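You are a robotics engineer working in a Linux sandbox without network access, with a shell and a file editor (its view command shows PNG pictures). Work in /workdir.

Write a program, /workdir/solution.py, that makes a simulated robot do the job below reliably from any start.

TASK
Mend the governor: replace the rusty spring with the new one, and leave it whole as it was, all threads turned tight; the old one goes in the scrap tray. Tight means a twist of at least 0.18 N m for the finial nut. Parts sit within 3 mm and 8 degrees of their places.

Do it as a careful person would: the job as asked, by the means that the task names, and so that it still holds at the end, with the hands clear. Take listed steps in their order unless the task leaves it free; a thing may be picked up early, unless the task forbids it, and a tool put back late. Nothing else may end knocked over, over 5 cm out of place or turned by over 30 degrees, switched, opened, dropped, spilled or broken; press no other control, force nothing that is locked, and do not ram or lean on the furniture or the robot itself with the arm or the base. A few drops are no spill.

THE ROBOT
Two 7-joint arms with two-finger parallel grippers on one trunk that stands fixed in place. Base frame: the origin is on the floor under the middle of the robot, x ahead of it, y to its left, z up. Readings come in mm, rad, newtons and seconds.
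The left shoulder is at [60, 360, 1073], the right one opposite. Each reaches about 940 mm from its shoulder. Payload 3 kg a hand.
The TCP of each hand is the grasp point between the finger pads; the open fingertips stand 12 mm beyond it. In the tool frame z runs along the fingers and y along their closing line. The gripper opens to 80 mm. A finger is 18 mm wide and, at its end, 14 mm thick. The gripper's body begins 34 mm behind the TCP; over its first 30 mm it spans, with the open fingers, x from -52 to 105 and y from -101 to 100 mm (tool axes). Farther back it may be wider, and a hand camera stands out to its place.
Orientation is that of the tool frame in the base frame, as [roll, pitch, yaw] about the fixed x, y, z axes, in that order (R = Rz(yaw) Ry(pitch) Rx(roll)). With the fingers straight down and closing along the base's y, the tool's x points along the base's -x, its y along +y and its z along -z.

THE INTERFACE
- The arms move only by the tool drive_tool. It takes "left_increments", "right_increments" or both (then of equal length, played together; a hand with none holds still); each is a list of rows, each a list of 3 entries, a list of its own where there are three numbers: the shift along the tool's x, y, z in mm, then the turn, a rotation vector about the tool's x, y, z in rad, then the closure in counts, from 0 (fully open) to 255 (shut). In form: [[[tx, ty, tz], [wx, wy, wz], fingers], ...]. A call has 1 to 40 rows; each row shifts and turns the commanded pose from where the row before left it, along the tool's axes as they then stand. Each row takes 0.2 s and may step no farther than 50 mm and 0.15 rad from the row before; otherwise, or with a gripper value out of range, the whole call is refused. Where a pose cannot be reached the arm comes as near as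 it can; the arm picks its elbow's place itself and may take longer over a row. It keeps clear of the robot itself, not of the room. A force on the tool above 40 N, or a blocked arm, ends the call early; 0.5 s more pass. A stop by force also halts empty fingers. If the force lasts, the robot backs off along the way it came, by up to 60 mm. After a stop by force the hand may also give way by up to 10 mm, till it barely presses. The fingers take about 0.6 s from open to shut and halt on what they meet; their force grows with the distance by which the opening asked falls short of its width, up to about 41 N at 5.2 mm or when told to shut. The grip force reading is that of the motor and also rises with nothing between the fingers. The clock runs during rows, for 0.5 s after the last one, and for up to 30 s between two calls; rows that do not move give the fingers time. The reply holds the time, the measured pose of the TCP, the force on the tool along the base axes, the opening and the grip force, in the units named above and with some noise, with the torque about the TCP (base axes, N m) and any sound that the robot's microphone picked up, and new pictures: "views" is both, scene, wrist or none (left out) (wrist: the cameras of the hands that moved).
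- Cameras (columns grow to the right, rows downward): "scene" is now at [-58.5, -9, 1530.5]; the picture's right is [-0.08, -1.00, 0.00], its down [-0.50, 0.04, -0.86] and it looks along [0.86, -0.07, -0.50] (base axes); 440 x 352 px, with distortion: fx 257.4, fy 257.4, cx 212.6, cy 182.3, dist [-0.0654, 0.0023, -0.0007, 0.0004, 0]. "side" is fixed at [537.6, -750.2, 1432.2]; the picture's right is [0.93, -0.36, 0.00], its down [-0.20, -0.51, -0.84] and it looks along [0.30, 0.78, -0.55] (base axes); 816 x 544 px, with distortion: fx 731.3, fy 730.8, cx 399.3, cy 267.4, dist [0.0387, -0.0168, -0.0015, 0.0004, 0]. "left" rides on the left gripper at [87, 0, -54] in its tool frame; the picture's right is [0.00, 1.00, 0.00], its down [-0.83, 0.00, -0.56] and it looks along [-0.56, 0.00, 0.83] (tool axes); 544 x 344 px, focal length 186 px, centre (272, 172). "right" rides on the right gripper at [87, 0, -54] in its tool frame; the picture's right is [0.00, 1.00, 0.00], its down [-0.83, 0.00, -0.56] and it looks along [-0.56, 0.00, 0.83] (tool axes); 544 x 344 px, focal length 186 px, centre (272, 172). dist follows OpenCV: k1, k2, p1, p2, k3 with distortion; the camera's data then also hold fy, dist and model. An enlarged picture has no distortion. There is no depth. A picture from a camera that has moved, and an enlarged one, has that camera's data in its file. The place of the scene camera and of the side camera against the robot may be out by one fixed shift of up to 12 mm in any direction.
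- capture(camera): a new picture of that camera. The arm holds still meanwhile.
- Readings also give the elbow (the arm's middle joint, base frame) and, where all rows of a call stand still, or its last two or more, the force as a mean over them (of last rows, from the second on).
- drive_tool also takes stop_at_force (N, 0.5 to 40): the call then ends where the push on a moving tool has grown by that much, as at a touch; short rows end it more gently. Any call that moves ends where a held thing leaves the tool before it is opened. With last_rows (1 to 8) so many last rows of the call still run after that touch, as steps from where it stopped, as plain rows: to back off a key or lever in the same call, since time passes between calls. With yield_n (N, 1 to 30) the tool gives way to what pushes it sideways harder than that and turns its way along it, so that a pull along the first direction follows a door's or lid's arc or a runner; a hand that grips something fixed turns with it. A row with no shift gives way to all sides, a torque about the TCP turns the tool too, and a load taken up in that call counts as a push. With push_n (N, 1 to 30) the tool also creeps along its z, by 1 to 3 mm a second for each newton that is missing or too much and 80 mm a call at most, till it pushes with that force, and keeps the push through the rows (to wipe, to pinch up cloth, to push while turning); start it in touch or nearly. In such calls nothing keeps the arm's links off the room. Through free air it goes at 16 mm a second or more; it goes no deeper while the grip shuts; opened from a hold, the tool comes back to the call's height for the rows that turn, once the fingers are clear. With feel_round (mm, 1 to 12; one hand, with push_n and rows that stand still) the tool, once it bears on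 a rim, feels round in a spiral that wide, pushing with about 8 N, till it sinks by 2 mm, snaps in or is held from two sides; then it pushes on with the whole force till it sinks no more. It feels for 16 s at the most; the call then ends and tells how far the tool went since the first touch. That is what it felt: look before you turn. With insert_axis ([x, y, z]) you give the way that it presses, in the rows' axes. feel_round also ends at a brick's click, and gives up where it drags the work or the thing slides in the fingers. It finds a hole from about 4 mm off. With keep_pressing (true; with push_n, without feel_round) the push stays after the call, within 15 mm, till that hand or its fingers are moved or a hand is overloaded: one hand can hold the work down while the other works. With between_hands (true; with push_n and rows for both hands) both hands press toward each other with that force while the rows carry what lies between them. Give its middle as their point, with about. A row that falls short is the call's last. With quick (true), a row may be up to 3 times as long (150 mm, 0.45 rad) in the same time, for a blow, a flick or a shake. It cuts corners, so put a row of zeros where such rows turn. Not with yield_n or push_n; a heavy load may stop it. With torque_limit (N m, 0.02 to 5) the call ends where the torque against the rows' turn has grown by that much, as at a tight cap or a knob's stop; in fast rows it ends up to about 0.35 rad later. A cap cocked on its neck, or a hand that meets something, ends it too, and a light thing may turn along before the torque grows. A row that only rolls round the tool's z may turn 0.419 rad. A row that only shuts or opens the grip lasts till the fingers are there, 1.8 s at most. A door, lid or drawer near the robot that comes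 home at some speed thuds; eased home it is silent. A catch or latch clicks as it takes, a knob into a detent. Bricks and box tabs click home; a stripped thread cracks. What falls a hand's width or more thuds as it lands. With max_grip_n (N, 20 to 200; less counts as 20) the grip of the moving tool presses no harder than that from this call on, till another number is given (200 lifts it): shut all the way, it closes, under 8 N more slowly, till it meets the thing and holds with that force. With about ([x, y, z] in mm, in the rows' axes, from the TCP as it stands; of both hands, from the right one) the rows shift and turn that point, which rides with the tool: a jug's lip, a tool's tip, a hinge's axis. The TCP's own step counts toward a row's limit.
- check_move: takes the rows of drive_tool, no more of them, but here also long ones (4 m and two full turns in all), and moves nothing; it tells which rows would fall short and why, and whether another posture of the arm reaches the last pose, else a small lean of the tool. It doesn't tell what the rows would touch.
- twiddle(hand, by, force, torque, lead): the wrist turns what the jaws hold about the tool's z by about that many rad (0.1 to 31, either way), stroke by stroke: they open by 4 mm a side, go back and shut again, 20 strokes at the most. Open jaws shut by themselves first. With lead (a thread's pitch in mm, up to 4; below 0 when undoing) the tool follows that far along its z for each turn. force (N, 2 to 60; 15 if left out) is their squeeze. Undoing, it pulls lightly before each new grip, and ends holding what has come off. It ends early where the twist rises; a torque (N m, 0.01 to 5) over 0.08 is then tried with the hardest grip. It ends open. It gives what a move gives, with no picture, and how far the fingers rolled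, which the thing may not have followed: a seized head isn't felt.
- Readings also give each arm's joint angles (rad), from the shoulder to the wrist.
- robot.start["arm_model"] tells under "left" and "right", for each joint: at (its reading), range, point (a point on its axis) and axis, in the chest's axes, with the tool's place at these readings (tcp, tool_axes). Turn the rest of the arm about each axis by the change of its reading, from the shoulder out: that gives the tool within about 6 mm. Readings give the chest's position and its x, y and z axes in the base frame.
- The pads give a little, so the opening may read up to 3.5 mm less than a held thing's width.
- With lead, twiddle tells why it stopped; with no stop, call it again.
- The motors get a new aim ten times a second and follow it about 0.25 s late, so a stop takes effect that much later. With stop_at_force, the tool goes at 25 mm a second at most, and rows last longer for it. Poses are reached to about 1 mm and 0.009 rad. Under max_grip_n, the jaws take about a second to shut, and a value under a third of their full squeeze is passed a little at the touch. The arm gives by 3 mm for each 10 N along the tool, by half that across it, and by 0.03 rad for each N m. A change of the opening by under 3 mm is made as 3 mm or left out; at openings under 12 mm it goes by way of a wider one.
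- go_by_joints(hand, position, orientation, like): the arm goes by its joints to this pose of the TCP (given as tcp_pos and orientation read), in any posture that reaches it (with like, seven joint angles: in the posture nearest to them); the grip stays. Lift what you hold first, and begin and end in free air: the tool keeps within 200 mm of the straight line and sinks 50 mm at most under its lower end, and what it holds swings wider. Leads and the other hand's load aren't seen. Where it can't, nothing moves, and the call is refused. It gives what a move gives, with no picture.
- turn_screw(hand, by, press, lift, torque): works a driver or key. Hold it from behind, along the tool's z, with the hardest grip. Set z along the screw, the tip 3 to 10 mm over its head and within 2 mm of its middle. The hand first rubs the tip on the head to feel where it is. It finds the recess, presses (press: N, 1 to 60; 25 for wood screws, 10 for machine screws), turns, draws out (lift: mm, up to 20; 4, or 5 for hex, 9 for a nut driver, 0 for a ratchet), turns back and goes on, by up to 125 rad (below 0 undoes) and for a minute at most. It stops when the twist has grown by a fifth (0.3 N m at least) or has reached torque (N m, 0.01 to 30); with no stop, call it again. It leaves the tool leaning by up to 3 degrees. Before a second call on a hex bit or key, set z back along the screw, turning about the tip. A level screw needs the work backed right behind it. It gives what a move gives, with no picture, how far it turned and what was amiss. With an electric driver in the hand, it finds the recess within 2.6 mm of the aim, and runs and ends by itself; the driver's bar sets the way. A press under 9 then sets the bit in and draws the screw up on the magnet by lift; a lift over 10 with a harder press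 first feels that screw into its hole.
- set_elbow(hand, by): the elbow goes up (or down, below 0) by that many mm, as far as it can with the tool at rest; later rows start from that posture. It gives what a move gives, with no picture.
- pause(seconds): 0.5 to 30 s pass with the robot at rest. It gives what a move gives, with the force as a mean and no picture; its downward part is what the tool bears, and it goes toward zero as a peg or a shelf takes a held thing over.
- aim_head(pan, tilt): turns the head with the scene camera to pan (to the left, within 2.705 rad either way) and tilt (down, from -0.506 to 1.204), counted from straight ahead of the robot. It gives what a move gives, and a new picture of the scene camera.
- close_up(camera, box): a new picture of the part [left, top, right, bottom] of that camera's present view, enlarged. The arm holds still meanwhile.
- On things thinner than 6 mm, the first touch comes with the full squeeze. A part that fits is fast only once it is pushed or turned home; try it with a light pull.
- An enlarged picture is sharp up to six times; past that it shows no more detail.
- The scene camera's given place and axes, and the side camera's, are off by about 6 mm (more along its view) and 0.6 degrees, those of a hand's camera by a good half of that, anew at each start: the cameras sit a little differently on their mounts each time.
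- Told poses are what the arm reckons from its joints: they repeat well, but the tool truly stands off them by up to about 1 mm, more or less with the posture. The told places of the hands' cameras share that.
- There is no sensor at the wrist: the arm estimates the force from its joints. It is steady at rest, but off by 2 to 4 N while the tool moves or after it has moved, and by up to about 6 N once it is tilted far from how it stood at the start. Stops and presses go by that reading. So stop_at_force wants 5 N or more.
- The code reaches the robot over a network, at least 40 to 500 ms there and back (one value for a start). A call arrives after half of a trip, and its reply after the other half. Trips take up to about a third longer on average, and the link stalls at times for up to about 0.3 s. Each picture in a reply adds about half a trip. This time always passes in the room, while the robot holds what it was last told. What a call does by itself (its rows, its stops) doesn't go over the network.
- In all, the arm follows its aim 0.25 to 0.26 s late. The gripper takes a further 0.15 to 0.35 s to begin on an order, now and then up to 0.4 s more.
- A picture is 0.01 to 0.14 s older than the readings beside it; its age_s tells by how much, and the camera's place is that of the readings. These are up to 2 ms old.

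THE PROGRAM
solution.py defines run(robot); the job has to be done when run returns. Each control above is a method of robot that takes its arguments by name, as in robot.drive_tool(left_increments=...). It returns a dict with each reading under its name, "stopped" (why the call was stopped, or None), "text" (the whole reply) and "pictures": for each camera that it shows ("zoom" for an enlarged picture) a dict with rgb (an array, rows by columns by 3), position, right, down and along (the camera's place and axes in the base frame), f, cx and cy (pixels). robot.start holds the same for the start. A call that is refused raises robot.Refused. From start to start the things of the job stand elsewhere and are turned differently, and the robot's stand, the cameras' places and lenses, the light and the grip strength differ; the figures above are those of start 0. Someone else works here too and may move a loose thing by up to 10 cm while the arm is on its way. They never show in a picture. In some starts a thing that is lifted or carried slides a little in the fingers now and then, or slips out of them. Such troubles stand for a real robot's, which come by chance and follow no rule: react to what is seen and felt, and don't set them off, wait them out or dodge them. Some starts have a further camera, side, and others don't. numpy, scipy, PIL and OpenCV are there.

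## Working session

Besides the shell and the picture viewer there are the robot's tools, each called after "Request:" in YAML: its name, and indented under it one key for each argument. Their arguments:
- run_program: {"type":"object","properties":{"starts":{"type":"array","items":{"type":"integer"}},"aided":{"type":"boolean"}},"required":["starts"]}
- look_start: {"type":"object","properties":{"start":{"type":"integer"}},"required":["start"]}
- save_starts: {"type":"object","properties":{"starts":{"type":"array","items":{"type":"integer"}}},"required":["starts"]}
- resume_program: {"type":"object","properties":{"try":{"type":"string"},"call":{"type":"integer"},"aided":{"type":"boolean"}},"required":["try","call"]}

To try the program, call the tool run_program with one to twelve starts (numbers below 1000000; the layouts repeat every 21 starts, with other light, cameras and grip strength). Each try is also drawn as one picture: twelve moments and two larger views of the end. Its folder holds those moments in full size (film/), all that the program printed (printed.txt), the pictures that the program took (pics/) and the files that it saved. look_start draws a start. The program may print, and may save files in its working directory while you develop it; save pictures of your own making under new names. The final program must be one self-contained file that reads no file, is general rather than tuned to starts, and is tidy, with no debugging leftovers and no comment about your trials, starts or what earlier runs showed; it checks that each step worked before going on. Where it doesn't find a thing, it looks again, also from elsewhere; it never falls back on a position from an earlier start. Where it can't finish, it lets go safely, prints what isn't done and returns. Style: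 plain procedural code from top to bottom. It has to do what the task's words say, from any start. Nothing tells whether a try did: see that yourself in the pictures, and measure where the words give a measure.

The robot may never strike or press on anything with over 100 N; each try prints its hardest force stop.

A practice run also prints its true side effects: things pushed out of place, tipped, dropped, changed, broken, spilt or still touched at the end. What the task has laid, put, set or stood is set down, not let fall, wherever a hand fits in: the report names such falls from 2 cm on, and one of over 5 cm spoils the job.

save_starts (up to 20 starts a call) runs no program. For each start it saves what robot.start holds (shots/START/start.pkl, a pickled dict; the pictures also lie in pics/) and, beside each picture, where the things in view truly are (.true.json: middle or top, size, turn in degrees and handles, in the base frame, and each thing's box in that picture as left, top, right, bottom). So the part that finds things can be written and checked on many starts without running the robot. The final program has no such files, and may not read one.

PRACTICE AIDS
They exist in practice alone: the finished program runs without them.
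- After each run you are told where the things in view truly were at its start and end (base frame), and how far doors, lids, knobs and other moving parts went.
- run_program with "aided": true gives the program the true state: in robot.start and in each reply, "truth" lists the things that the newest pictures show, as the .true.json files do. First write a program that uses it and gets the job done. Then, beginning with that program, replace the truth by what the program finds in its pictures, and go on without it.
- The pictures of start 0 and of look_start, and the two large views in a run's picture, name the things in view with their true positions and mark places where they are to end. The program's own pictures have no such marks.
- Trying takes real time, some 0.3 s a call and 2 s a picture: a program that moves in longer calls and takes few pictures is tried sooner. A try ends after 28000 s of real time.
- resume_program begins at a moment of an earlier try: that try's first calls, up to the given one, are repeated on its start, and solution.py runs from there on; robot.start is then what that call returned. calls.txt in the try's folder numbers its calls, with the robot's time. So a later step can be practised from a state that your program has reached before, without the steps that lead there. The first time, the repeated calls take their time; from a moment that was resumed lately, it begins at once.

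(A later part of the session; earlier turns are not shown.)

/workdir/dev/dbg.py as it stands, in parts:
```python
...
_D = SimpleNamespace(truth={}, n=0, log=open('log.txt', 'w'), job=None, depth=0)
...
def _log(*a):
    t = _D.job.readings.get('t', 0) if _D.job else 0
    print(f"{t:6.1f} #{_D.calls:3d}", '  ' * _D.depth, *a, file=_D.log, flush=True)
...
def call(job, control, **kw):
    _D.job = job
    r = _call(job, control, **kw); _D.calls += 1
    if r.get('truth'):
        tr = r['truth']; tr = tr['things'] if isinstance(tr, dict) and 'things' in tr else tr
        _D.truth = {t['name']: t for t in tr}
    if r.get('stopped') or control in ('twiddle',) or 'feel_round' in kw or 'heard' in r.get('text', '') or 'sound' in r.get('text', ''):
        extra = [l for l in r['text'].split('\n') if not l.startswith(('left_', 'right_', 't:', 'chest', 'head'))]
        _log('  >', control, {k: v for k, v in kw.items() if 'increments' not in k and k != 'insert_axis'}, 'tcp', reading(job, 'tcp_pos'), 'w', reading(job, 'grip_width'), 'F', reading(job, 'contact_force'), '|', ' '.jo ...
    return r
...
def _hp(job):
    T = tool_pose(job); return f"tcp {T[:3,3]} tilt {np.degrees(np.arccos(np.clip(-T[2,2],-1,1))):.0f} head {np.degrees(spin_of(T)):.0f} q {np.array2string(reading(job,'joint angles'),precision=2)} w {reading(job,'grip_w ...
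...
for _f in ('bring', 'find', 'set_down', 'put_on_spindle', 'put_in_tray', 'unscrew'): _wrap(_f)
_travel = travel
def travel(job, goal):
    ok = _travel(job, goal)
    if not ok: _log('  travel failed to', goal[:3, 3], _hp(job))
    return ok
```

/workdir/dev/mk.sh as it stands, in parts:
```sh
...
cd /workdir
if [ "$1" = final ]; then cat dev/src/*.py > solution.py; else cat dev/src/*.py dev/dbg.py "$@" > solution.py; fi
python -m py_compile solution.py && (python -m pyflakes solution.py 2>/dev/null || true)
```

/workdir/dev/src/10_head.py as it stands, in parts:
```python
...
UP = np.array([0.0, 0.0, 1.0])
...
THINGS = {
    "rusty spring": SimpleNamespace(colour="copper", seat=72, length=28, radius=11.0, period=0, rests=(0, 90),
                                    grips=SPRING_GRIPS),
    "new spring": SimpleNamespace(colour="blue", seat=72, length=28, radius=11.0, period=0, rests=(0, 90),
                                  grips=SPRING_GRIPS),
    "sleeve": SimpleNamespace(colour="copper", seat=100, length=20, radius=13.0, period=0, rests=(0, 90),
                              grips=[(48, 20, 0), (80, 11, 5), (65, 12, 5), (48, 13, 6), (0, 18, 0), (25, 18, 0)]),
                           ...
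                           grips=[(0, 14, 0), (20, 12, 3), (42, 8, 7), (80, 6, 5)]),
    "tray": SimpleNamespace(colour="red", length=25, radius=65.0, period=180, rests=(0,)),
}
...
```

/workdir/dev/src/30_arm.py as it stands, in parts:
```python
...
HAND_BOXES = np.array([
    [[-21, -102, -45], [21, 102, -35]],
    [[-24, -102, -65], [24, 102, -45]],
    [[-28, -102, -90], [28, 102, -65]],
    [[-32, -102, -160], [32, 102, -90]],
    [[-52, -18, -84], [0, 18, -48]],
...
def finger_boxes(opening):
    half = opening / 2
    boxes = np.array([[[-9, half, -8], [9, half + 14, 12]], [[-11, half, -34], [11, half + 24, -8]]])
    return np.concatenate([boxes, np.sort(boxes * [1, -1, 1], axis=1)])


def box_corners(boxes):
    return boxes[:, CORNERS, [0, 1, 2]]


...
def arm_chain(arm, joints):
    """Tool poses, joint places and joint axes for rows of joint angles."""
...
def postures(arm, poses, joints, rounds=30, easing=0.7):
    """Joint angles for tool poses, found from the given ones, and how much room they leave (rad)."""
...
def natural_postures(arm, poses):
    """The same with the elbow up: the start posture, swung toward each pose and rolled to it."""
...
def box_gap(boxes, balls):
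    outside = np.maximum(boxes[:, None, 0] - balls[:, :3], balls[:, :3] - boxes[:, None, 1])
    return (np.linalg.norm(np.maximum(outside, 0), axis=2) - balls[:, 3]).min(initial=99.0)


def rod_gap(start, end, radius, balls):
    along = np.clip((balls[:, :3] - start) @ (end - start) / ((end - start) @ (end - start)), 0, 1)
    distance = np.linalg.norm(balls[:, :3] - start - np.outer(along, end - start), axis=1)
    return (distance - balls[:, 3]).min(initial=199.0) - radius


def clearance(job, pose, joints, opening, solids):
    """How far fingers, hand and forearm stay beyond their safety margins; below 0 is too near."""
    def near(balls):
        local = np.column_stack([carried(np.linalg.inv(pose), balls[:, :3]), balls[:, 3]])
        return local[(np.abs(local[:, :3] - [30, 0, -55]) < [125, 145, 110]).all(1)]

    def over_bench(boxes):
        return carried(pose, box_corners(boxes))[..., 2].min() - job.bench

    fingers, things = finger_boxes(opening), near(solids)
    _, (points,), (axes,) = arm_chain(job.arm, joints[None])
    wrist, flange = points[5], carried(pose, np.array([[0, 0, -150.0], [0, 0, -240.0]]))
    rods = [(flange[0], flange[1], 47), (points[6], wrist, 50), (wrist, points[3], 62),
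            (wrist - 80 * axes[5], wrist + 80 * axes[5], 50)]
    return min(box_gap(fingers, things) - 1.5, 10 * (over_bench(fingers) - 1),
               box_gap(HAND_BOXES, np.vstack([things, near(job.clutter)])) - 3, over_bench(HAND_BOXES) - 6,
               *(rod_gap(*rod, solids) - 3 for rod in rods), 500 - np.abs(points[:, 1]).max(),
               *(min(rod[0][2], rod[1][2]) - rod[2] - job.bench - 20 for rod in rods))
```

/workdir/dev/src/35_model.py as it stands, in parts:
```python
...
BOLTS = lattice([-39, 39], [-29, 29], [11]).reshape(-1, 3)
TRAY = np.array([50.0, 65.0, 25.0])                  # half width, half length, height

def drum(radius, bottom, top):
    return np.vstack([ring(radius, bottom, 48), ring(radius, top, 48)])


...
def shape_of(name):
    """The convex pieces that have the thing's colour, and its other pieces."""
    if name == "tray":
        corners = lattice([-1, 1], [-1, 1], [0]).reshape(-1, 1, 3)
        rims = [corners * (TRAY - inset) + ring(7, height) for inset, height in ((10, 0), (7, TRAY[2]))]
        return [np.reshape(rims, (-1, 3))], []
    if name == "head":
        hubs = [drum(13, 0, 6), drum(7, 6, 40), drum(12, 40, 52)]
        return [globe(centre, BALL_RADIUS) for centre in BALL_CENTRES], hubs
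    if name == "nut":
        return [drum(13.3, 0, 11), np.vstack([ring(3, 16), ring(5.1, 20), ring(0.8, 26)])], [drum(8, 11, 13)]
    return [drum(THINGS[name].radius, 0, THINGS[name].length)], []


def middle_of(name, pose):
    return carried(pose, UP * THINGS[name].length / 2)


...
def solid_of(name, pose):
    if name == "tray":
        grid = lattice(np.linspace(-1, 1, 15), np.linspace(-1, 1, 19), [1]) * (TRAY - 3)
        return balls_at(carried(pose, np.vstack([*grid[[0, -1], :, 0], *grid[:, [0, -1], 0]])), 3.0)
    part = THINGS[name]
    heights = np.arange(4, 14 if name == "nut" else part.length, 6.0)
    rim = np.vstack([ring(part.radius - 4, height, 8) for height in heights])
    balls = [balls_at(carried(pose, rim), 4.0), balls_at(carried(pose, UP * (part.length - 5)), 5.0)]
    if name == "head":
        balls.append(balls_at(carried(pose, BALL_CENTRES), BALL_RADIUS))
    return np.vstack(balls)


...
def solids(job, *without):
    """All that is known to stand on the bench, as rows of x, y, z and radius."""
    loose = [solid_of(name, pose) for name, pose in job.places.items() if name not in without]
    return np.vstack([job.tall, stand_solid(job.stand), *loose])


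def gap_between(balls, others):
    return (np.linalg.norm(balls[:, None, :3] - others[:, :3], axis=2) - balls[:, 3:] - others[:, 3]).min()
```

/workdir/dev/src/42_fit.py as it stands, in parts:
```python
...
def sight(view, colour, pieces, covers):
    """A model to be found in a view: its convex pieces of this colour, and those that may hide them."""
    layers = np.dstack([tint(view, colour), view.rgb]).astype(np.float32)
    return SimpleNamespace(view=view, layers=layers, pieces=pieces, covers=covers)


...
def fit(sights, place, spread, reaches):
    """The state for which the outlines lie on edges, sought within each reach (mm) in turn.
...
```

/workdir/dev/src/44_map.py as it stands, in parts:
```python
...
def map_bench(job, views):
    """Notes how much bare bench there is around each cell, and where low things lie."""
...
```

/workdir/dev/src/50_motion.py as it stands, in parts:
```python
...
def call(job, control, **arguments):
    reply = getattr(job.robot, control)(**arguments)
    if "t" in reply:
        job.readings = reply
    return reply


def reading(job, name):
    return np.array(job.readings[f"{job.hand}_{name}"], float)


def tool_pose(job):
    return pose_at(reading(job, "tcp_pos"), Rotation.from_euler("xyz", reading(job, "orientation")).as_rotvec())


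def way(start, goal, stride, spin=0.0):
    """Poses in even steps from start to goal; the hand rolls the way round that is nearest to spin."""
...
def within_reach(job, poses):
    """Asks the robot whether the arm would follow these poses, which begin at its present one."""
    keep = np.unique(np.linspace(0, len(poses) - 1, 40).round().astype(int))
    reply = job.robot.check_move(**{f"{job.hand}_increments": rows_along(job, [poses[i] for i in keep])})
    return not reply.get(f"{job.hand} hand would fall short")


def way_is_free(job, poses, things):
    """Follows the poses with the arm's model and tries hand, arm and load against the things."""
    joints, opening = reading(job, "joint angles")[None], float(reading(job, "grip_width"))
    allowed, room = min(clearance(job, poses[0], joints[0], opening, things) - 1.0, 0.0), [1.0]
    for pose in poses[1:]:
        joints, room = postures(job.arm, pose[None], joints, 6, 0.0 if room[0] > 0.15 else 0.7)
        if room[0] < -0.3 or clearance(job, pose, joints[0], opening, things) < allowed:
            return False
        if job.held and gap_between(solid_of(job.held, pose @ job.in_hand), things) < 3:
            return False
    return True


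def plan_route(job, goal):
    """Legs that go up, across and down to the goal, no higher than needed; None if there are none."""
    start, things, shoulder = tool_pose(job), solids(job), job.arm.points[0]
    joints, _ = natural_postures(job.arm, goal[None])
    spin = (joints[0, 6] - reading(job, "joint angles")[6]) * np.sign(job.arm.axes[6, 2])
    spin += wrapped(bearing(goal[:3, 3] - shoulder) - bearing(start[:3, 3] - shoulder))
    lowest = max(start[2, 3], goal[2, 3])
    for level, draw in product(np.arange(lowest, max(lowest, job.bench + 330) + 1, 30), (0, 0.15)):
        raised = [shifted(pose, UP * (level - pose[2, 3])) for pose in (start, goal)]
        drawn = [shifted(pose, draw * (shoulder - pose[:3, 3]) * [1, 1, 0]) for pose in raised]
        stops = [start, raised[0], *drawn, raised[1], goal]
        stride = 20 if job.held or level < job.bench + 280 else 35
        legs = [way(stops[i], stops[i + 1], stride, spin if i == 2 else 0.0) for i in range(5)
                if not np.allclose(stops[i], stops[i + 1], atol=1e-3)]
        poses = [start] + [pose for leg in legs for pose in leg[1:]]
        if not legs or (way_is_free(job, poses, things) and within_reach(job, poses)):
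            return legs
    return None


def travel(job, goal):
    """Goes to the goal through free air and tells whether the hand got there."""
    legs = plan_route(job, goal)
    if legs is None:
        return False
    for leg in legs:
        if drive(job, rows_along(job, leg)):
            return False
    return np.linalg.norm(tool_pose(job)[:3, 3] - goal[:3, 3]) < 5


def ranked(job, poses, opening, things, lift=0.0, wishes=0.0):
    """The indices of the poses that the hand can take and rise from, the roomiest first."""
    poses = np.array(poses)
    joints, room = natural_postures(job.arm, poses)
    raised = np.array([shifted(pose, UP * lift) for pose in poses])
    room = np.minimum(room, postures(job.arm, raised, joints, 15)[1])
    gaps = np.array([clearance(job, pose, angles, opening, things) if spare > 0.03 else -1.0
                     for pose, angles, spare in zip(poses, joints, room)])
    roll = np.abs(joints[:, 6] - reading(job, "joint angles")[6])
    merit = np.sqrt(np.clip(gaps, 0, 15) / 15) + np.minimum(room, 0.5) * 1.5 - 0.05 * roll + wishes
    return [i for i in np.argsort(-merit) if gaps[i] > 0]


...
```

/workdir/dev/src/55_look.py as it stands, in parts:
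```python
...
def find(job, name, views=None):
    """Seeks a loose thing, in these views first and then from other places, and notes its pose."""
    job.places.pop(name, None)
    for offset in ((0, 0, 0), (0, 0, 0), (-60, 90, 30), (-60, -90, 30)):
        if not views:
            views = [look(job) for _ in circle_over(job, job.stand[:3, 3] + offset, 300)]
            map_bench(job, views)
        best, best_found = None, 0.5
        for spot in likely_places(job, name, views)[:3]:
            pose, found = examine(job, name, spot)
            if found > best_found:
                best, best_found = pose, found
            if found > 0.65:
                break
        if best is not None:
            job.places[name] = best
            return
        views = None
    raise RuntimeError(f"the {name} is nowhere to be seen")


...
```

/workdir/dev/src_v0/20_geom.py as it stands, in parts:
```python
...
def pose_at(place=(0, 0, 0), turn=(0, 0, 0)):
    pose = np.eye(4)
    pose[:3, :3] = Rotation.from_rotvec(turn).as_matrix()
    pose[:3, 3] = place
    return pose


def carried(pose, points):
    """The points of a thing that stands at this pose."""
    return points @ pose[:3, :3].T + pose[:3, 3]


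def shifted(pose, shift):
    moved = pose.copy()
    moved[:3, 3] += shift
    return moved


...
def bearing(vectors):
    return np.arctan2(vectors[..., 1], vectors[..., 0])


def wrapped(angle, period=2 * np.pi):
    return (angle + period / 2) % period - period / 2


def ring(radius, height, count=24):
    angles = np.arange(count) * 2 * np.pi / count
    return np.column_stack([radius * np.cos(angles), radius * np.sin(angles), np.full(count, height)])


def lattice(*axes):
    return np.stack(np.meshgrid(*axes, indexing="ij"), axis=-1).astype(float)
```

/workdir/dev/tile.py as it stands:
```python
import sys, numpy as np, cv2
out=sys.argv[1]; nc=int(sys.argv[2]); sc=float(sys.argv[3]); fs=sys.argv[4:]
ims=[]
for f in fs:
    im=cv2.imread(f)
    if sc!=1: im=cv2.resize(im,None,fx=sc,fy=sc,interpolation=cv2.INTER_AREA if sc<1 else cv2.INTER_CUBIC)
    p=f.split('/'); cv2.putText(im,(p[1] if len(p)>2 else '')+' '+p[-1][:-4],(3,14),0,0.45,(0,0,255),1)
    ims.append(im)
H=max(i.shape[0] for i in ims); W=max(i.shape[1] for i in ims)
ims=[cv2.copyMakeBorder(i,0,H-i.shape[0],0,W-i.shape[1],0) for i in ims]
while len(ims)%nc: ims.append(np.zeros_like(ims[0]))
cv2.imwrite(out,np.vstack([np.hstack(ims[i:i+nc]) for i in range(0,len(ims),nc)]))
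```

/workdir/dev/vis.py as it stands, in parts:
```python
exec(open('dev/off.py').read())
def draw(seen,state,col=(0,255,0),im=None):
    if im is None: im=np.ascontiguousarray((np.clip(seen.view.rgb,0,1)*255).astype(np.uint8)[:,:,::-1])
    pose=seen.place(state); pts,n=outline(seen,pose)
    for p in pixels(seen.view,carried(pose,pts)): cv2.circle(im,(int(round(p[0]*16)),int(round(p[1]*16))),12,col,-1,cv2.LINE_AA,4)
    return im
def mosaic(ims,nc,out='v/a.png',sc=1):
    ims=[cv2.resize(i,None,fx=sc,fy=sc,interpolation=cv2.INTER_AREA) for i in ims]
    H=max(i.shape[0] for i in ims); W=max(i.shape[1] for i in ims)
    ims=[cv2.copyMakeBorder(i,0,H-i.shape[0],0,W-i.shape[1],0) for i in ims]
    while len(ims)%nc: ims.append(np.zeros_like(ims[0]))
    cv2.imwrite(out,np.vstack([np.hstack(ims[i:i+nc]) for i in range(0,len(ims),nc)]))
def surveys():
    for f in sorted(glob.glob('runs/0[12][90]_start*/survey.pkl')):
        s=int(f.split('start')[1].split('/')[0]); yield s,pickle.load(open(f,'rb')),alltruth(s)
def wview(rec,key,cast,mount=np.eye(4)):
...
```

```bash
cd /workdir; ls runs | tail -13
```

```text
021_start1
022_start10
022_start11
022_start12
022_start13
022_start14
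022_start2
022_start4
022_start5
022_start6
022_start7
022_start8
022_start9
```

```bash
cd /workdir; for s in 8 5; do echo == $s; cut -c1-190 runs/022_start$s/log.txt | head -14; done; echo == 4; tail -8 runs/022_start4/log.txt | cut -c1-200; echo == 13; tail -4 runs/022_start13/log.txt | cut -c1-200; echo == 14; grep -n -B3 -A3 "40 N\|over\|blocked" runs/022_start14/log.txt | cut -c1-400 | head -20; echo == 12;  grep  "> drive_tool {}" runs/022_start12/log.txt | cut -c1-500; grep -h "tray found" runs/022_start*/log.txt | awk '{print $(NF-20),$0}' | grep -v "found 0.0" | cut -c1-170 | head -20
```

```text
== 8
   4.7 #  4  survey
   4.7 #  4      travel failed to [ 698.6  -35.7 1041. ] tcp [ 525.3 -188.8 1221.9] tilt 0 head 180 q [ 0.21 -0.21  0.13  1.91  0.03  1.44  0.33] w 79.9
   4.7 #  4      travel failed to [ 698.6  -35.7 1041. ] tcp [ 525.3 -188.8 1221.9] tilt 0 head 180 q [ 0.21 -0.21  0.13  1.91  0.03  1.44  0.33] w 79.9
   4.7 #  4      travel failed to [ 698.6  -35.7 1041. ] tcp [ 525.3 -188.8 1221.9] tilt 0 head 180 q [ 0.21 -0.21  0.13  1.91  0.03  1.44  0.33] w 79.9
   4.7 #  4      travel failed to [ 698.6  -35.7 1041. ] tcp [ 525.3 -188.8 1221.9] tilt 0 head 180 q [ 0.21 -0.21  0.13  1.91  0.03  1.44  0.33] w 79.9
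   4.7 #  4    = survey right stand [761.  -4. 706.] yaw 0.0 mount [0. 0. 0.] cpu 0.4
  13.9 # 14  survey
  13.9 # 14      travel failed to [ 691.4  -42.4 1062. ] tcp [ 390.  -379.5 1262.5] tilt 0 head 180 q [ 0.1  -0.69 -0.1   2.21 -0.07  1.62  0.02] w 79.9
  13.9 # 14      travel failed to [ 691.4  -42.4 1062. ] tcp [ 390.  -379.5 1262.5] tilt 0 head 180 q [ 0.1  -0.69 -0.1   2.21 -0.07  1.62  0.02] w 79.9
  13.9 # 14      travel failed to [ 691.4  -42.4 1062. ] tcp [ 390.  -379.5 1262.5] tilt 0 head 180 q [ 0.1  -0.69 -0.1   2.21 -0.07  1.62  0.02] w 79.9
  13.9 # 14      travel failed to [ 691.4  -42.4 1062. ] tcp [ 390.  -379.5 1262.5] tilt 0 head 180 q [ 0.1  -0.69 -0.1   2.21 -0.07  1.62  0.02] w 79.9
  13.9 # 14    = survey right stand [754. -11. 727.] yaw 0.0 mount [0. 0. 0.] cpu 0.4
  22.1 # 24  survey
  22.1 # 24      travel failed to [ 684.6  -42.7 1069. ] tcp [ 389.9 -379.3 1263.3] tilt 0 head 180 q [ 0.1  -0.69 -0.1   2.21 -0.07  1.62  0.02] w 79.9
== 5
   4.5 #  4  survey
  42.0 # 40    = survey left stand [ 545.7 -199.3  740.5] yaw -180.0 mount [-2.   4.7  1.7] cpu 1.8
  42.0 # 40  find tray
  53.1 # 48      fit1 tray found 0.69 mid [ 696.1 -134.4  752. ] tilt 0.0 moved [-2.7 -4.1 -4.1] | err [ 1.1  0.6 -0. ] true tilt 0 yaw -180.0
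  53.1 # 48      fit2 tray found 0.50 mid [ 695.7 -134.   753. ] tilt 0.0 moved [-0.4  0.5  0. ] | err [0.7 1.  1. ] true tilt 0 yaw -180.0
  65.6 # 56      fit3 tray found 0.08 mid [ 802.2 -221.4  759. ] tilt 0.0 moved [ 1.4 -1.1  3. ] | err [107.2 -86.4   7. ] true tilt 0 yaw -180.0
  65.6 # 56      travel failed to [ 499.8 -146.4 1040.5] tcp [ 682.6 -127.8  925. ] tilt 0 head -120 q [ 0.68  1.01 -0.04  0.88  0.04  1.25  1.7 ] w 79.9
  65.6 # 56      travel failed to [ 499.8 -146.4 1040.5] tcp [ 682.6 -127.8  925. ] tilt 0 head -120 q [ 0.68  1.01 -0.04  0.88  0.04  1.25  1.7 ] w 79.9
  65.6 # 56      travel failed to [ 499.8 -146.4 1040.5] tcp [ 682.6 -127.8  925. ] tilt 0 head -120 q [ 0.68  1.01 -0.04  0.88  0.04  1.25  1.7 ] w 79.9
  65.6 # 56      travel failed to [ 499.8 -146.4 1040.5] tcp [ 682.6 -127.8  925. ] tilt 0 head -120 q [ 0.68  1.01 -0.04  0.88  0.04  1.25  1.7 ] w 79.9
== 4
 299.6 # 79        = lower -0.3 cpu 0.0
 302.6 # 82        fit7 nut found 0.92 mid [584.9  40.6 752. ] tilt 0.3 moved [0.  0.1 0. ] | err [-0.1  0.6 -1. ] true tilt 0 yaw -38.0
 302.6 # 82  bring head bench
 302.6 # 82    pick head 0
 320.1 # 90      = pick held head tcp [750.5  -4.4 988.6] tilt 0 head -60 q [ 0.31  0.91  0.32  0.92 -0.26  1.35 -1.53] w 23.0 cpu 0.2
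 320.1 # 90    set_down head
 320.1 # 90      carry
 326.7 # 91    travel failed to [ 389.8 -379.8 1263.1] tcp [750.8  -4.8 999.3] tilt 0 head -60 q [ 0.31  0.91  0.32  0.9  -0.25  1.37 -1.53] w 23.0
== 13
 590.3 #236        fit26 head found 0.94 mid [ 445.5 -100.9  886. ] tilt 0.3 moved [-0.1 -0.6 -0.6] | err [0.5 5.1 0. ] true tilt 0 yaw -180.0
 590.3 #236  bring nut spindle
 590.3 #236    pick nut 0
 592.1 #237        travel failed to [ 431.1 -204.8  799.4] tcp [ 445.4 -100.7  957.4] tilt 0 head -150 q [ 0.62  0.29  0.27  2.   -0.1   0.85  1.47] w 42.3
== 14
== 12
 441.1 #123        > drive_tool {} tcp [650.4 -20.3 870.5] w 37.2 F [-3.8  0.2  3.3] | left joints allow a turn about the tool's z of: [5.236, -1.222] stops so far: 1, the hardest at 50 N stopped in row 6 (left hand): the force on the tool passed its limit at 50 N (the readings are from after the stop); the commanded pose is now the measured one
 447.2 #125        > drive_tool {} tcp [693.4 -15.2 864. ] w 37.2 F [-4.   2.   2.9] | left joints allow a turn about the tool's z of: [3.665, -2.793] stops so far: 2, the hardest at 52 N stopped in row 25 (left hand): the force on the tool passed its limit at 52 N (the readings are from after the stop); the commanded pose is now the measured one
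0.70   48.5 # 48      fit1 tray found 0.70 mid [576.3   3.1 751.2] tilt 0.0 moved [-1.   0.8 -4.8] | err [-0.7  0.1 -0.8] true tilt 0 yaw -95.0
3.2   48.5 # 48      fit2 tray found 0.45 mid [576.2   3.2 753. ] tilt 0.0 moved [-0.1  0.2  0. ] | err [-0.8  0.2  1. ] true tilt 0 yaw -95.0
[576.5   89.1 # 80      fit4 tray found 0.82 mid [576.5   3.2 751. ] tilt 0.0 moved [-0.8  0.9 -4.9] | err [-0.5  0.2 -1. ] true tilt 0 yaw -95.0
2.6   89.1 # 80      fit5 tray found 0.54 mid [576.4   2.6 753. ] tilt 0.0 moved [-0.1 -0.6  0. ] | err [-0.6 -0.4  1. ] true tilt 0 yaw -95.0
2.7  422.8 #168        fit15 tray found 0.60 mid [576.7   2.7 753. ] tilt 0.0 moved [0.3 0.1 0. ] | err [-0.3 -0.3  1. ] true tilt 0 yaw -95.0
-86.   46.4 # 48      fit1 tray found 0.72 mid [402.1 -86.  751. ] tilt 0.0 moved [-0.8  0.6 -4.9] | err [ 0.1 -1.  -1. ] true tilt 0 yaw 6.0
[402.3   46.4 # 48      fit2 tray found 0.49 mid [402.3 -85.6 752.9] tilt 0.0 moved [0.2 0.4 0. ] | err [ 0.3 -0.6  0.9] true tilt 0 yaw 6.0
mid   64.0 # 48      fit1 tray found 0.83 mid [685.1 145.4 750.9] tilt 0.0 moved [-1.9 -2.9 -4.8] | err [ 0.1  0.4 -1.1] true tilt 0 yaw -90.0
mid   64.0 # 48      fit2 tray found 0.54 mid [684.8 144.1 752.7] tilt 0.0 moved [-0.3 -1.3  0. ] | err [-0.2 -0.9  0.7] true tilt 0 yaw -90.0
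mid  482.1 #142        fit11 tray found 0.34 mid [685.5 145.2 752.7] tilt 0.0 moved [0.7 1.1 0. ] | err [0.5 0.2 0.7] true tilt 0 yaw -90.0
mid  519.1 #166          fit12 tray found 0.86 mid [685.5 145.3 750.4] tilt 0.0 moved [-1.5 -2.9 -5.3] | err [ 0.5  0.3 -1.6] true tilt 0 yaw -90.0
[685.6  519.1 #166          fit13 tray found 0.36 mid [685.6 145.  752.7] tilt 0.0 moved [ 0.1 -0.3  0. ] | err [0.6 0.  0.7] true tilt 0 yaw -90.0
mid  567.4 #198          fit16 tray found 0.78 mid [686.1 145.3 750.5] tilt 0.0 moved [-0.9 -2.9 -5.1] | err [ 1.1  0.3 -1.5] true tilt 0 yaw -90.0
mid  567.4 #198          fit17 tray found 0.58 mid [687.8 146.  752.7] tilt 0.0 moved [1.7 0.6 0. ] | err [2.8 1.  0.7] true tilt 0 yaw -90.0
mid   53.9 # 48      fit1 tray found 0.57 mid [595.7 -36.2 750.1] tilt 0.0 moved [-2.8 -4.6 -5.6] | err [ 0.7 -1.2 -1.9] true tilt 0 yaw -180.0
[595.   53.9 # 48      fit2 tray found 0.39 mid [595.  -36.2 752.7] tilt 0.0 moved [-0.7  0.   0. ] | err [ 0.  -1.2  0.7] true tilt 0 yaw -180.0
mid   95.1 # 79      fit4 tray found 0.60 mid [595.7 -35.9 750.6] tilt 0.0 moved [-2.8 -4.2 -5.1] | err [ 0.7 -0.9 -1.4] true tilt 0 yaw -180.0
mid   95.1 # 79      fit5 tray found 0.58 mid [593.9 -35.7 752.7] tilt 0.0 moved [-1.8  0.2  0. ] | err [-1.1 -0.7  0.7] true tilt 0 yaw -180.0
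-35.7  474.7 #168        fit15 tray found 0.60 mid [597.2 -35.7 752.7] tilt 0.0 moved [ 3.3 -0.   0. ] | err [ 2.2 -0.7  0.7] true tilt 0 yaw -180.0
mid   49.8 # 48      fit1 tray found 0.70 mid [685.7  45.2 750.8] tilt 0.0 moved [-1.9 -2.9 -4.5] | err [ 0.7  0.2 -1.2] true tilt 0 yaw -90.0
```

```bash
cd /workdir; python dev/tile.py v/a.png 1 0.9 runs/022_start2/fit01.jpg runs/022_start9/fit01.jpg runs/021_start1/fit08.jpg runs/021_start1/fit02.jpg
```

```text
(no output)
```

View /workdir/v/a.png

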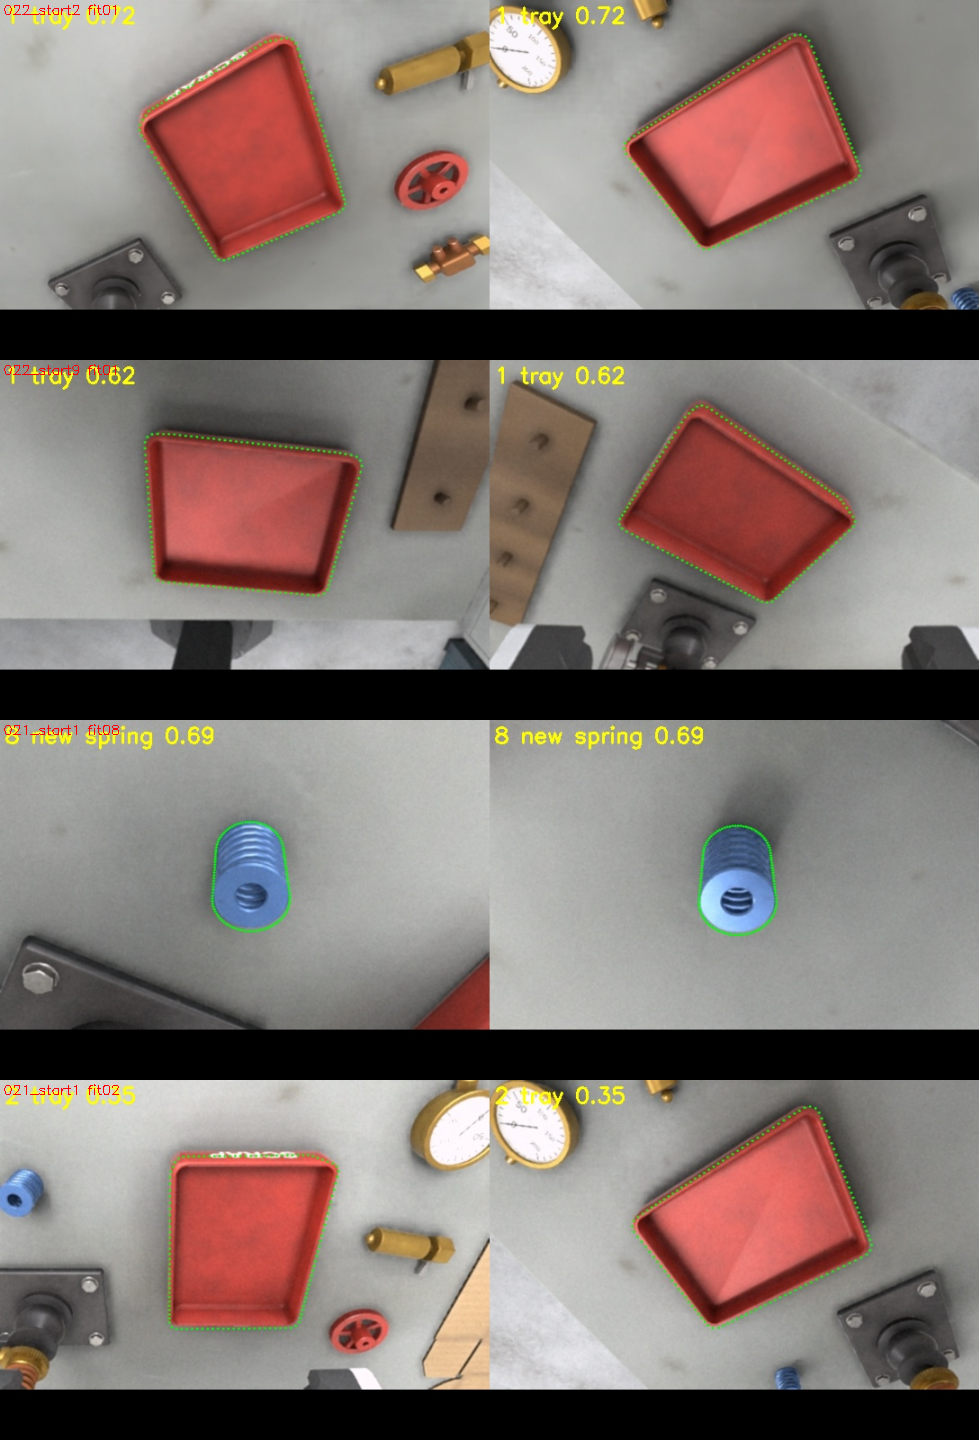

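```bash
cd /workdir
cat > dev/t_dims.py <<'EOF'
exec(open('dev/vis.py').read())
from scipy.optimize import minimize
def load(f):
    d=pickle.load(open(f,'rb'))
    for v in d['views']: v.rgb=(v.rgb/200).astype(np.float32)
    return d
def cases(name,pred,n=14):
    out=[]
    for f in sorted(glob.glob('runs/02[1-9]_start*/fit*.pkl')):
        d=pickle.load(open(f,'rb'))
        if d['name']==name and d['truth'] and 'centre' in d['truth'] and d['views'] and pred(d) and np.linalg.norm((middle_of(name,d['pose'])-d['truth']['centre'])[:2])<7: out.append(f)
    return [load(f) for f in out[::max(1,len(out)//n)]]
def tune(name,cs,shape,x0,steps):
    ss=[[sight(v,THINGS[name].colour,[],[]) for v in d['views']] for d in cs]
    def score(x):
        fs=[]
        for d,S in zip(cs,ss):
            for s in S: s.pieces,s.covers=shape(x)
            P=d['pose']; st,f=fit(S,lambda st,v:shifted(P,[st[0],st[1],0])@pose_at(turn=UP*st[2]),[2,2,0.05],(2,1.5,1)); fs.append(f)
        return np.mean(fs)
    x=np.array(x0,float); b=score(x); print(name,len(cs),'start',b)
    for sc in (1,1,0.5):
        for i in range(len(x)):
            for sg in(1,-1):
                while True:
                    y=x.copy(); y[i]+=sg*steps[i]*sc; s=score(y)
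                    if s>b+1e-3: x,b=y,s
                    else: break
        print(x,b)
if __name__=='__main__':
    def tray(x):
        c=lattice([-1,1],[-1,1],[0]).reshape(-1,1,3)
        return [np.reshape([c*([x[0],x[1],0]-x[2]*np.ones(3))+ring(x[2],x[3]),c*([x[0]-x[4],x[1]-x[4],0]-x[5]*np.ones(3))+ring(x[5],0)],(-1,3))],[]
    tune('tray',cases('tray',lambda d:d['spread'][2]==0,10),tray,[50,65,7,24,3,7],[0.5,0.5,1,1,1,1])
    cyl=lambda x:([drum(x[0],x[1],x[2])],[])
    tune('new spring',cases('new spring',lambda d:d['spread'][1]>1 and d['spread'][2]<1),cyl,[11,0,28],[0.2,0.5,0.5])
    tune('sleeve',cases('sleeve',lambda d:d['spread'][1]>1 and d['spread'][2]<1),cyl,[13,0,20],[0.2,0.5,0.5])
EOF
python dev/t_dims.py; grep -v fit runs/022_start14/log.txt | grep -B4 -A2 "passed its" | cut -c1-230 | sed 's/joints allow.*stops so/ stops so/';  grep -B6 "passed its" runs/022_start12/log.txt | cut -c1-200 | sed 's/joints allow.*stops so/ stops so/'
```

```text
tray 11 start 0.56919974
[50. 65.  9. 23.  4.  7.] 0.6338889
[50.5 65.   9.  23.   1.   7. ] 0.8191708
[50.5  65.25  9.   22.5   1.    7.5 ] 0.8419628
new spring 15 start 0.65523744
[10.8  0.  27. ] 0.88177615
[10.8 -0.5 27. ] 0.88767654
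[10.8  -0.75 27.  ] 0.89211357
sleeve 10 start 0.91672933
[12.8  0.5 20.5] 0.9605745
[12.8  2.  20.5] 0.9675005
[12.8  2.  20.5] 0.9675005
 576.6 #217          > drive_tool {'stop_at_force': 6} tcp [ 750.6 -106.   859. ] w 24.9 F [-1.1 -1.6  1.4] | right joints allow a turn about the tool's z of: [3.491, -2.618] stopped in row 13 (right hand): the force on the tool c
 576.6 #217        = lower -1.9 cpu 0.0
 579.4 #220  bring head spindle
 579.4 #220    pick head 0
 584.0 #224        > drive_tool {} tcp [ 773.  -113.   914.6] w 38.0 F [ 0.3  1.3 -0.4] | right  stops so far: 1, the hardest at 64 N stopped in row 5 (right hand): the forc
 584.0 #224        travel failed to [ 826.7 -179.9  837.8] tcp [ 773.  -113.   914.6] tilt 24 head -70 q [ 0.56  0.87 -0.21  1.18 -0.28  1.15 -1.38] w 38.0
 585.8 #225    travel failed to [ 389.9 -380.  1263.1] tcp [ 770.9 -109.5 1001. ] tilt 24 head -70 q [ 0.56  0.79 -0.2   1.1  -0.28  1.31 -1.43] w 39.4
 429.1 #115      lower
 431.6 #116          > drive_tool {'stop_at_force': 6} tcp [571.1 -49.5 759.6] w 25.1 F [-0.3  0.5  0.2] | left joints allow a turn about the tool's z of: [5.061, -1.396] stopped in row 6 (left hand):
 431.6 #116        = lower -0.6 cpu 0.0
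 434.8 #119        fit10 sleeve found 1.00 mid [568.9 -49.4 749.5] tilt 0.1 moved [-1.7  0.5 -0. ] | err [-0.1  0.6 -0.5] true tilt 0 yaw -130.0
 434.8 #119  bring rusty spring tray
 434.8 #119    pick rusty spring 0
 441.1 #123        > drive_tool {} tcp [650.4 -20.3 870.5] w 37.2 F [-3.8  0.2  3.3] | left  stops so far: 1, the hardest at 50 N stopped in r
 441.1 #123        travel failed to [756.1  29.2 866.1] tcp [650.4 -20.3 870.5] tilt 43 head -128 q [0.21 0.84 0.27 1.42 0.59 1.13 0.99] w 37.2
 447.2 #125        > drive_tool {} tcp [693.4 -15.2 864. ] w 37.2 F [-4.   2.   2.9] | left  stops so far: 2, the hardest at 52 N stopped in r
```

```bash
cd /workdir
cat > /tmp/t3.py <<'EOF'
exec(open('dev/t_dims.py').read().split("if __name__")[0])
for name,L,r in(('new spring',28,10.9),('sleeve',20,12.9)):
    cyl=lambda x:([np.vstack([drum(x[0],x[1]+x[2],L-x[1]-x[2]),drum(x[0]-x[2],x[1],L-x[1])])],[])
    tune(name,cases(name,lambda d:d['spread'][1]>1 and d['spread'][2]<1),cyl,[r,0,0.6],[0.2,0.3,0.4])
EOF
python /tmp/t3.py
python - <<'EOF'
def sub(path, old, new):
    s=open(path).read(); assert old in s,(path,old); open(path,'w').write(s.replace(old,new))
p='dev/src/30_arm.py'
s=open(p).read(); s=s[:s.index('def clearance(')]+'''def clearances(job, pose, joints, opening, solids):
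    """How far fingers, hand and forearm stay beyond their safety margins; below 0 is too near."""
    def near(balls):
        local = np.column_stack([carried(np.linalg.inv(pose), balls[:, :3]), balls[:, 3]])
        return local[(np.abs(local[:, :3] - [30, 0, -55]) < [125, 145, 110]).all(1)]

    def over_bench(boxes):
        return carried(pose, box_corners(boxes))[..., 2].min() - job.bench

    fingers, things = finger_boxes(opening), near(solids)
    _, (points,), (axes,) = arm_chain(job.arm, joints[None])
    wrist, flange = points[5], carried(pose, np.array([[0, 0, -150.0], [0, 0, -240.0]]))
    rods = [(flange[0], flange[1], 47), (points[6], wrist, 50), (wrist, points[3], 62),
            (wrist - 80 * axes[5], wrist + 80 * axes[5], 50)]
    return np.array([box_gap(fingers, things) - 1.5, 10 * (over_bench(fingers) - 1),
                     box_gap(HAND_BOXES, things) - 3, box_gap(HAND_BOXES, near(job.clutter)) - 3,
                     over_bench(HAND_BOXES) - 6, min(rod_gap(*rod, solids) for rod in rods) - 3,
                     min(min(rod[0][2], rod[1][2]) - rod[2] for rod in rods) - job.bench - 20])
'''
open(p,'w').write(s)
p='dev/src/50_motion.py'
s=open(p).read()
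a=s.index('def way_is_free('); b=s.index('def travel(')
s=s[:a]+'''def way_is_free(job, poses, things):
    """Follows the poses with the arm's model and tries hand, arm and load against the things.

    Near its two ends the way may be as tight as they are; elsewhere it keeps more room.
    """
    joints, opening = reading(job, "joint angles")[None], float(reading(job, "grip_width"))
    at_start, room = clearances(job, poses[0], joints[0], opening, things), [1.0]
    for pose in poses[1:]:
        joints, room = postures(job.arm, pose[None], joints, 6, 0.0 if room[0] > 0.15 else 0.7)
        from_ends = [np.linalg.norm(carried(pose, HAND_BOXES[3]) - carried(end, HAND_BOXES[3]), axis=1).max()
                     if not np.allclose(pose[:2], end[:2] , atol=1) else 0.0 for end in (poses[0], poses[-1])]
        wanted = min(*from_ends, 60) / 6
        needed = np.minimum(at_start - 1, 0) if from_ends[0] == 0 else wanted
        if room[0] < -0.3 or (clearances(job, pose, joints[0], opening, things) < needed).any():
            return False
        if job.held and gap_between(solid_of(job.held, pose @ job.in_hand), things) < 2 + wanted:
            return False
    return True


def plan_route(job, goal):
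    """Legs that go up, across and down to the goal, no higher than needed; None if there are none."""
    start, things, shoulder = tool_pose(job), solids(job), job.arm.points[0]
    joints, _ = natural_postures(job.arm, goal[None])
    spin = (joints[0, 6] - reading(job, "joint angles")[6]) * np.sign(job.arm.axes[6, 2])
    spin += wrapped(bearing(goal[:3, 3] - shoulder) - bearing(start[:3, 3] - shoulder))
    lowest = max(start[2, 3], goal[2, 3])
    for level, draw in product(np.arange(lowest, max(lowest, job.bench + 330) + 1, 30), (0, 0.15)):
        raised = [shifted(pose, UP * (level - pose[2, 3])) for pose in (start, goal)]
        drawn = [shifted(pose, draw * (shoulder - pose[:3, 3]) * [1, 1, 0]) for pose in raised]
        stops = [start, raised[0], *drawn, raised[1], goal]
        stride = 20 if job.held or level < job.bench + 280 else 35
        legs = [way(stops[i], stops[i + 1], stride, spin if i == 2 else 0.0) for i in range(5)
                if not np.allclose(stops[i], stops[i + 1], atol=1e-3)]
        poses = [start] + [pose for leg in legs for pose in leg[1:]]
        if not legs or (way_is_free(job, poses, things) and within_reach(job, poses)):
            return legs
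    return None


'''+s[b:]
open(p,'w').write(s)
EOF
```

```text
new spring 15 start 0.8214322
[10.9  0.   0.6] 0.8214322
[10.9  0.   0.6] 0.8214322
[10.8  0.   0.6] 0.82928336
sleeve 10 start 0.9657512
[12.9  0.   0.6] 0.9657512
[12.9  0.   0.6] 0.9657512
[12.9  0.   0.8] 0.96721536
```

```bash
cd /workdir
python - <<'EOF'
def sub(path, old, new):
    s=open(path).read(); assert old in s,(path,old); open(path,'w').write(s.replace(old,new))
p='dev/src/50_motion.py'
s=open(p).read()
a=s.index('def way_is_free('); b=s.index('def travel(')
s=s[:a]+'''def way_is_free(job, legs, things):
    """Follows the legs with the arm's model and tries hand, arm and load against the things.

    The first leg, which rises, may be as tight as its start; those that go across keep more room.
    """
    joints, opening, room = reading(job, "joint angles")[None], float(reading(job, "grip_width")), [1.0]
    at_start = clearances(job, legs[0][0], joints[0], opening, things)
    for leg, needed in zip(legs, (np.minimum(at_start, 0) - 1, 6, 6, 6, -1)):
        for pose in leg[1:]:
            joints, room = postures(job.arm, pose[None], joints, 6, 0.0 if room[0] > 0.15 else 0.7)
            if room[0] < -0.3 or (clearances(job, pose, joints[0], opening, things) < needed).any():
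                return False
            if job.held and gap_between(solid_of(job.held, pose @ job.in_hand), things) < np.max(needed):
                return False
    return True


def plan_route(job, goal):
    """Legs that go up, across and down to the goal, no higher than needed; None if there are none."""
    start, things, shoulder = tool_pose(job), solids(job), job.arm.points[0]
    joints, _ = natural_postures(job.arm, goal[None])
    spin = (joints[0, 6] - reading(job, "joint angles")[6]) * np.sign(job.arm.axes[6, 2])
    spin += wrapped(bearing(goal[:3, 3] - shoulder) - bearing(start[:3, 3] - shoulder))
    lowest = max(start[2, 3], goal[2, 3])
    for level, draw in product(np.arange(lowest, max(lowest, job.bench + 330) + 1, 25), (0, 0.15)):
        raised = [shifted(pose, UP * (level - pose[2, 3])) for pose in (start, goal)]
        drawn = [shifted(pose, draw * (shoulder - pose[:3, 3]) * [1, 1, 0]) for pose in raised]
        stops = [start, raised[0], *drawn, raised[1], goal]
        stride = 20 if job.held or level < job.bench + 280 else 35
        legs = [way(stops[i], stops[i + 1], stride, spin if i == 2 else 0.0) for i in range(5)]
        if way_is_free(job, legs, things) and within_reach(job, [start] + [pose for leg in legs for pose in leg[1:]]):
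            return [leg for leg in legs if not np.allclose(leg[0], leg[-1], atol=1e-3)]
    return None


'''+s[b:]
s=s.replace('gaps = np.array([clearance(job, pose, angles, opening, things) if','gaps = np.array([clearances(job, pose, angles, opening, things).min() if')
s=s.replace('''    legs = plan_route(job, goal)
    if legs is None:''','''    lift_elbow(job)
    legs = plan_route(job, goal)
    if legs is None:''')
s=s.replace('''def travel(job, goal):''','''def lift_elbow(job):
    """The elbow drifts aside as the hand rolls; this brings it back up."""
    joints, room = natural_postures(job.arm, tool_pose(job)[None])
    sunk = arm_chain(job.arm, joints)[1][0, 3] - arm_chain(job.arm, reading(job, "joint angles")[None])[1][0, 3]
    if room[0] > 0 and np.linalg.norm(sunk) > 70 and sunk[2] > 5:
        call(job, "set_elbow", hand=job.hand, by=float(sunk[2]))


def travel(job, goal):''')
open(p,'w').write(s)
sub('dev/src/10_head.py','length=28, radius=11.0','length=27, radius=10.8')
sub('dev/src/10_head.py','length=20, radius=13.0','length=20, radius=12.8')
sub('dev/src/10_head.py','length=25, radius=65.0','length=23, radius=65.0')
sub('dev/src/35_model.py','TRAY = np.array([50.0, 65.0, 25.0])','TRAY = np.array([50.5, 65.2, 23.0])')
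sub('dev/src/35_model.py','corners * (TRAY - inset) + ring(7, height) for inset, height in ((10, 0), (7, TRAY[2]))','corners * (TRAY - 9) + ring(radius, height) for radius, height in ((8, 0), (9, TRAY[2]))')
sub('dev/src/35_model.py','[1]) * (TRAY - 3)','[1]) * (TRAY - [3, 3, 1])')
sub('dev/src/55_look.py','''            map_bench(job, views)
        best,''','''            if len(views) < 2:
                views = None
                continue
            map_bench(job, views)
        best,''')
s=open('dev/dbg.py').read()
s=s[:s.index('_travel = travel')]+'''_travel = travel
def _dump(job, tag, **more):
    _D.m = getattr(_D, 'm', 0) + 1
    if _D.m < 12: _pickle.dump(dict(job=SimpleNamespace(**{**{k: v for k, v in vars(job).items() if k != 'robot'}, 'readings': {k: v for k, v in job.readings.items() if k != 'pictures'}}), **more), open(f'dump{_D.m:02d}_{tag}.pkl', 'wb'))
    return _D.m
def travel(job, goal):
    ok = _travel(job, goal)
    if not ok: _log('  travel failed to', goal[:3, 3], 'dump', _dump(job, 'travel', goal=goal), _hp(job))
    e = reading(job, 'elbow')
    if abs(e[1]) > 490: _log('  elbow out', e)
    return ok
_bring = bring
def bring(job, *a):
    try: return _bring(job, *a)
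    except Exception:
        _D.m = min(getattr(_D, 'm', 0), 10); _dump(job, 'fail'); raise
'''
s=s.replace("control in ('twiddle',)","control in ('twiddle', 'set_elbow')").replace("if not l.startswith(('left_', 'right_', 't:', 'chest', 'head'))]","if not l.startswith(('left_', 'right_', 't:', 'chest', 'head', 'left joints', 'right joints'))]")
s=s.replace("' '.join(extra)[:300])","' '.join(extra).replace('the force on the tool changed by as much as was asked', 'touch').replace('; the commanded pose is now the measured one', '')[:300], reading(job, 'elbow') if control == 'set_elbow' else '')")
open('dev/dbg.py','w').write(s)
EOF
grep -h "twiddle" runs/022_start1[0234]/log.txt runs/022_start4/log.txt | sed 's/.hand.: .[a-z]*., //' | cut -c12-230 | head -32
```

```text
          > twiddle {'by': -31, 'force': 25, 'lead': -1.25} tcp [ 544.8 -100.   929.7] w 40.9 F [-0.9 -0.5 -1.3] | fingers rolled: -15.725 strokes: 7
          > twiddle {'by': -31, 'force': 25, 'lead': -1.25} tcp [545.2 -99.9 932.4] w 40.9 F [-0.6  0.9  0. ] | fingers rolled: -12.741 strokes: 5
          > twiddle {'by': -31, 'force': 25, 'lead': -1.25} tcp [545.2 -99.4 938.6] w 26.1 F [-0.5 -1.  -0.9] | fingers rolled: -12.566 strokes: 5 stopped: it has come off its thread and is still held
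          > twiddle {'by': 31, 'force': 20, 'lead': 1.25, 'torque': 0.25} tcp [ 545.2 -100.1  934.2] w 40.9 F [-0.7  0.7  0. ] | fingers rolled: 20.246 strokes: 7
          > twiddle {'by': 31, 'force': 20, 'lead': 1.25, 'torque': 0.25} tcp [544.8 -99.5 931.1] w 40.9 F [-0.8  0.5  0.2] | fingers rolled: 15.708 strokes: 6
          > twiddle {'by': 31, 'force': 20, 'lead': 1.25, 'torque': 0.25} tcp [545.6 -99.6 931.7] w 40.3 F [-0.7 -1.  -0.4] | fingers rolled: 4.416 strokes: 6 stopped: the twist at the wrist rose to the torque asked for
          > twiddle {'by': -31, 'force': 25, 'lead': -1.25} tcp [750.3  -6.  928.7] w 41.0 F [ 0.2  0.8 -1.7] | fingers rolled: -12.933 strokes: 6
          > twiddle {'by': -31, 'force': 25, 'lead': -1.25} tcp [750.1  -5.6 930.5] w 41.0 F [ 1.6  0.6 -0.1] | fingers rolled: -12.566 strokes: 5
          > twiddle {'by': -31, 'force': 25, 'lead': -1.25} tcp [750.1  -5.4 933.6] w 41.0 F [ 0.9  0.  -0.2] | fingers rolled: -12.566 strokes: 5
          > twiddle {'by': -31, 'force': 25, 'lead': -1.25} tcp [749.5  -5.2 938.4] w 25.8 F [ 0.7 -0.8  0.6] | fingers rolled: -6.301 strokes: 6 stopped: it has come off its thread and is still held
          > twiddle {'by': 31, 'force': 20, 'lead': 1.25, 'torque': 0.25} tcp [750.1  -5.5 931.5] w 41.0 F [ 0.4 -0.4 -0.4] | stops so far: 2, the hardest at 52 N fingers rolled: 18.151 strokes: 7
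          > twiddle {'by': 31, 'force': 20, 'lead': 1.25, 'torque': 0.25} tcp [750.1  -5.3 928.9] w 41.0 F [ 0.8  0.7 -1.5] | stops so far: 2, the hardest at 52 N fingers rolled: 15.708 strokes: 6
          > twiddle {'by': 31, 'force': 20, 'lead': 1.25, 'torque': 0.25} tcp [749.7  -5.4 927.8] w 40.3 F [0.1 0.4 1.1] | stops so far: 2, the hardest at 52 N fingers rolled: 10.472 strokes: 8
          > twiddle {'by': -31, 'force': 25, 'lead': -1.25} tcp [ 444.9 -100.4  929.7] w 40.9 F [-0.7 -0.6 -0.9] | fingers rolled: -14.661 strokes: 6
          > twiddle {'by': -31, 'force': 25, 'lead': -1.25} tcp [ 444.6 -100.7  932.6] w 40.9 F [-1.2 -1.4 -0.5] | fingers rolled: -12.741 strokes: 5
          > twiddle {'by': -31, 'force': 25, 'lead': -1.25} tcp [445.2 -99.7 935. ] w 40.9 F [-0.9 -1.2 -2.3] | fingers rolled: -12.566 strokes: 5
          > twiddle {'by': -31, 'force': 25, 'lead': -1.25} tcp [ 445.9 -100.3  941.1] w 25.8 F [ 0.6 -0.9 -1.7] | fingers rolled: -6.301 strokes: 5 stopped: it has come off its thread and is still held
          > twiddle {'by': -31, 'force': 25, 'lead': -1.25} tcp [ 749.8 -105.   929.1] w 40.9 F [0.9 0.  0.2] | fingers rolled: -14.853 strokes: 7
          > twiddle {'by': -31, 'force': 25, 'lead': -1.25} tcp [ 749.7 -105.3  931.9] w 40.9 F [0.2 0.1 0.7] | fingers rolled: -12.566 strokes: 5
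          > twiddle {'by': -31, 'force': 25, 'lead': -1.25} tcp [ 749.5 -105.6  934.5] w 40.9 F [ 0.2 -0.1  0.6] | fingers rolled: -12.566 strokes: 5
          > twiddle {'by': -31, 'force': 25, 'lead': -1.25} tcp [ 749.2 -105.6  935.7] w 41.2 F [ 1.5 -1.1  0.8] | fingers rolled: -6.248 strokes: 6
          > twiddle {'by': -31, 'force': 25, 'lead': -1.25} tcp [748.9  -5.2 928. ] w 41.0 F [ 0.2  0.5 -0.6] | fingers rolled: -13.788 strokes: 6
          > twiddle {'by': -31, 'force': 25, 'lead': -1.25} tcp [749.2  -5.2 930.6] w 41.0 F [-1.2 -0.3  0.3] | fingers rolled: -12.566 strokes: 5
          > twiddle {'by': -31, 'force': 25, 'lead': -1.25} tcp [748.9  -5.9 938.2] w 26.1 F [ 0.8 -0.1 -0.4] | fingers rolled: -12.566 strokes: 5 stopped: it has come off its thread and is still held
```

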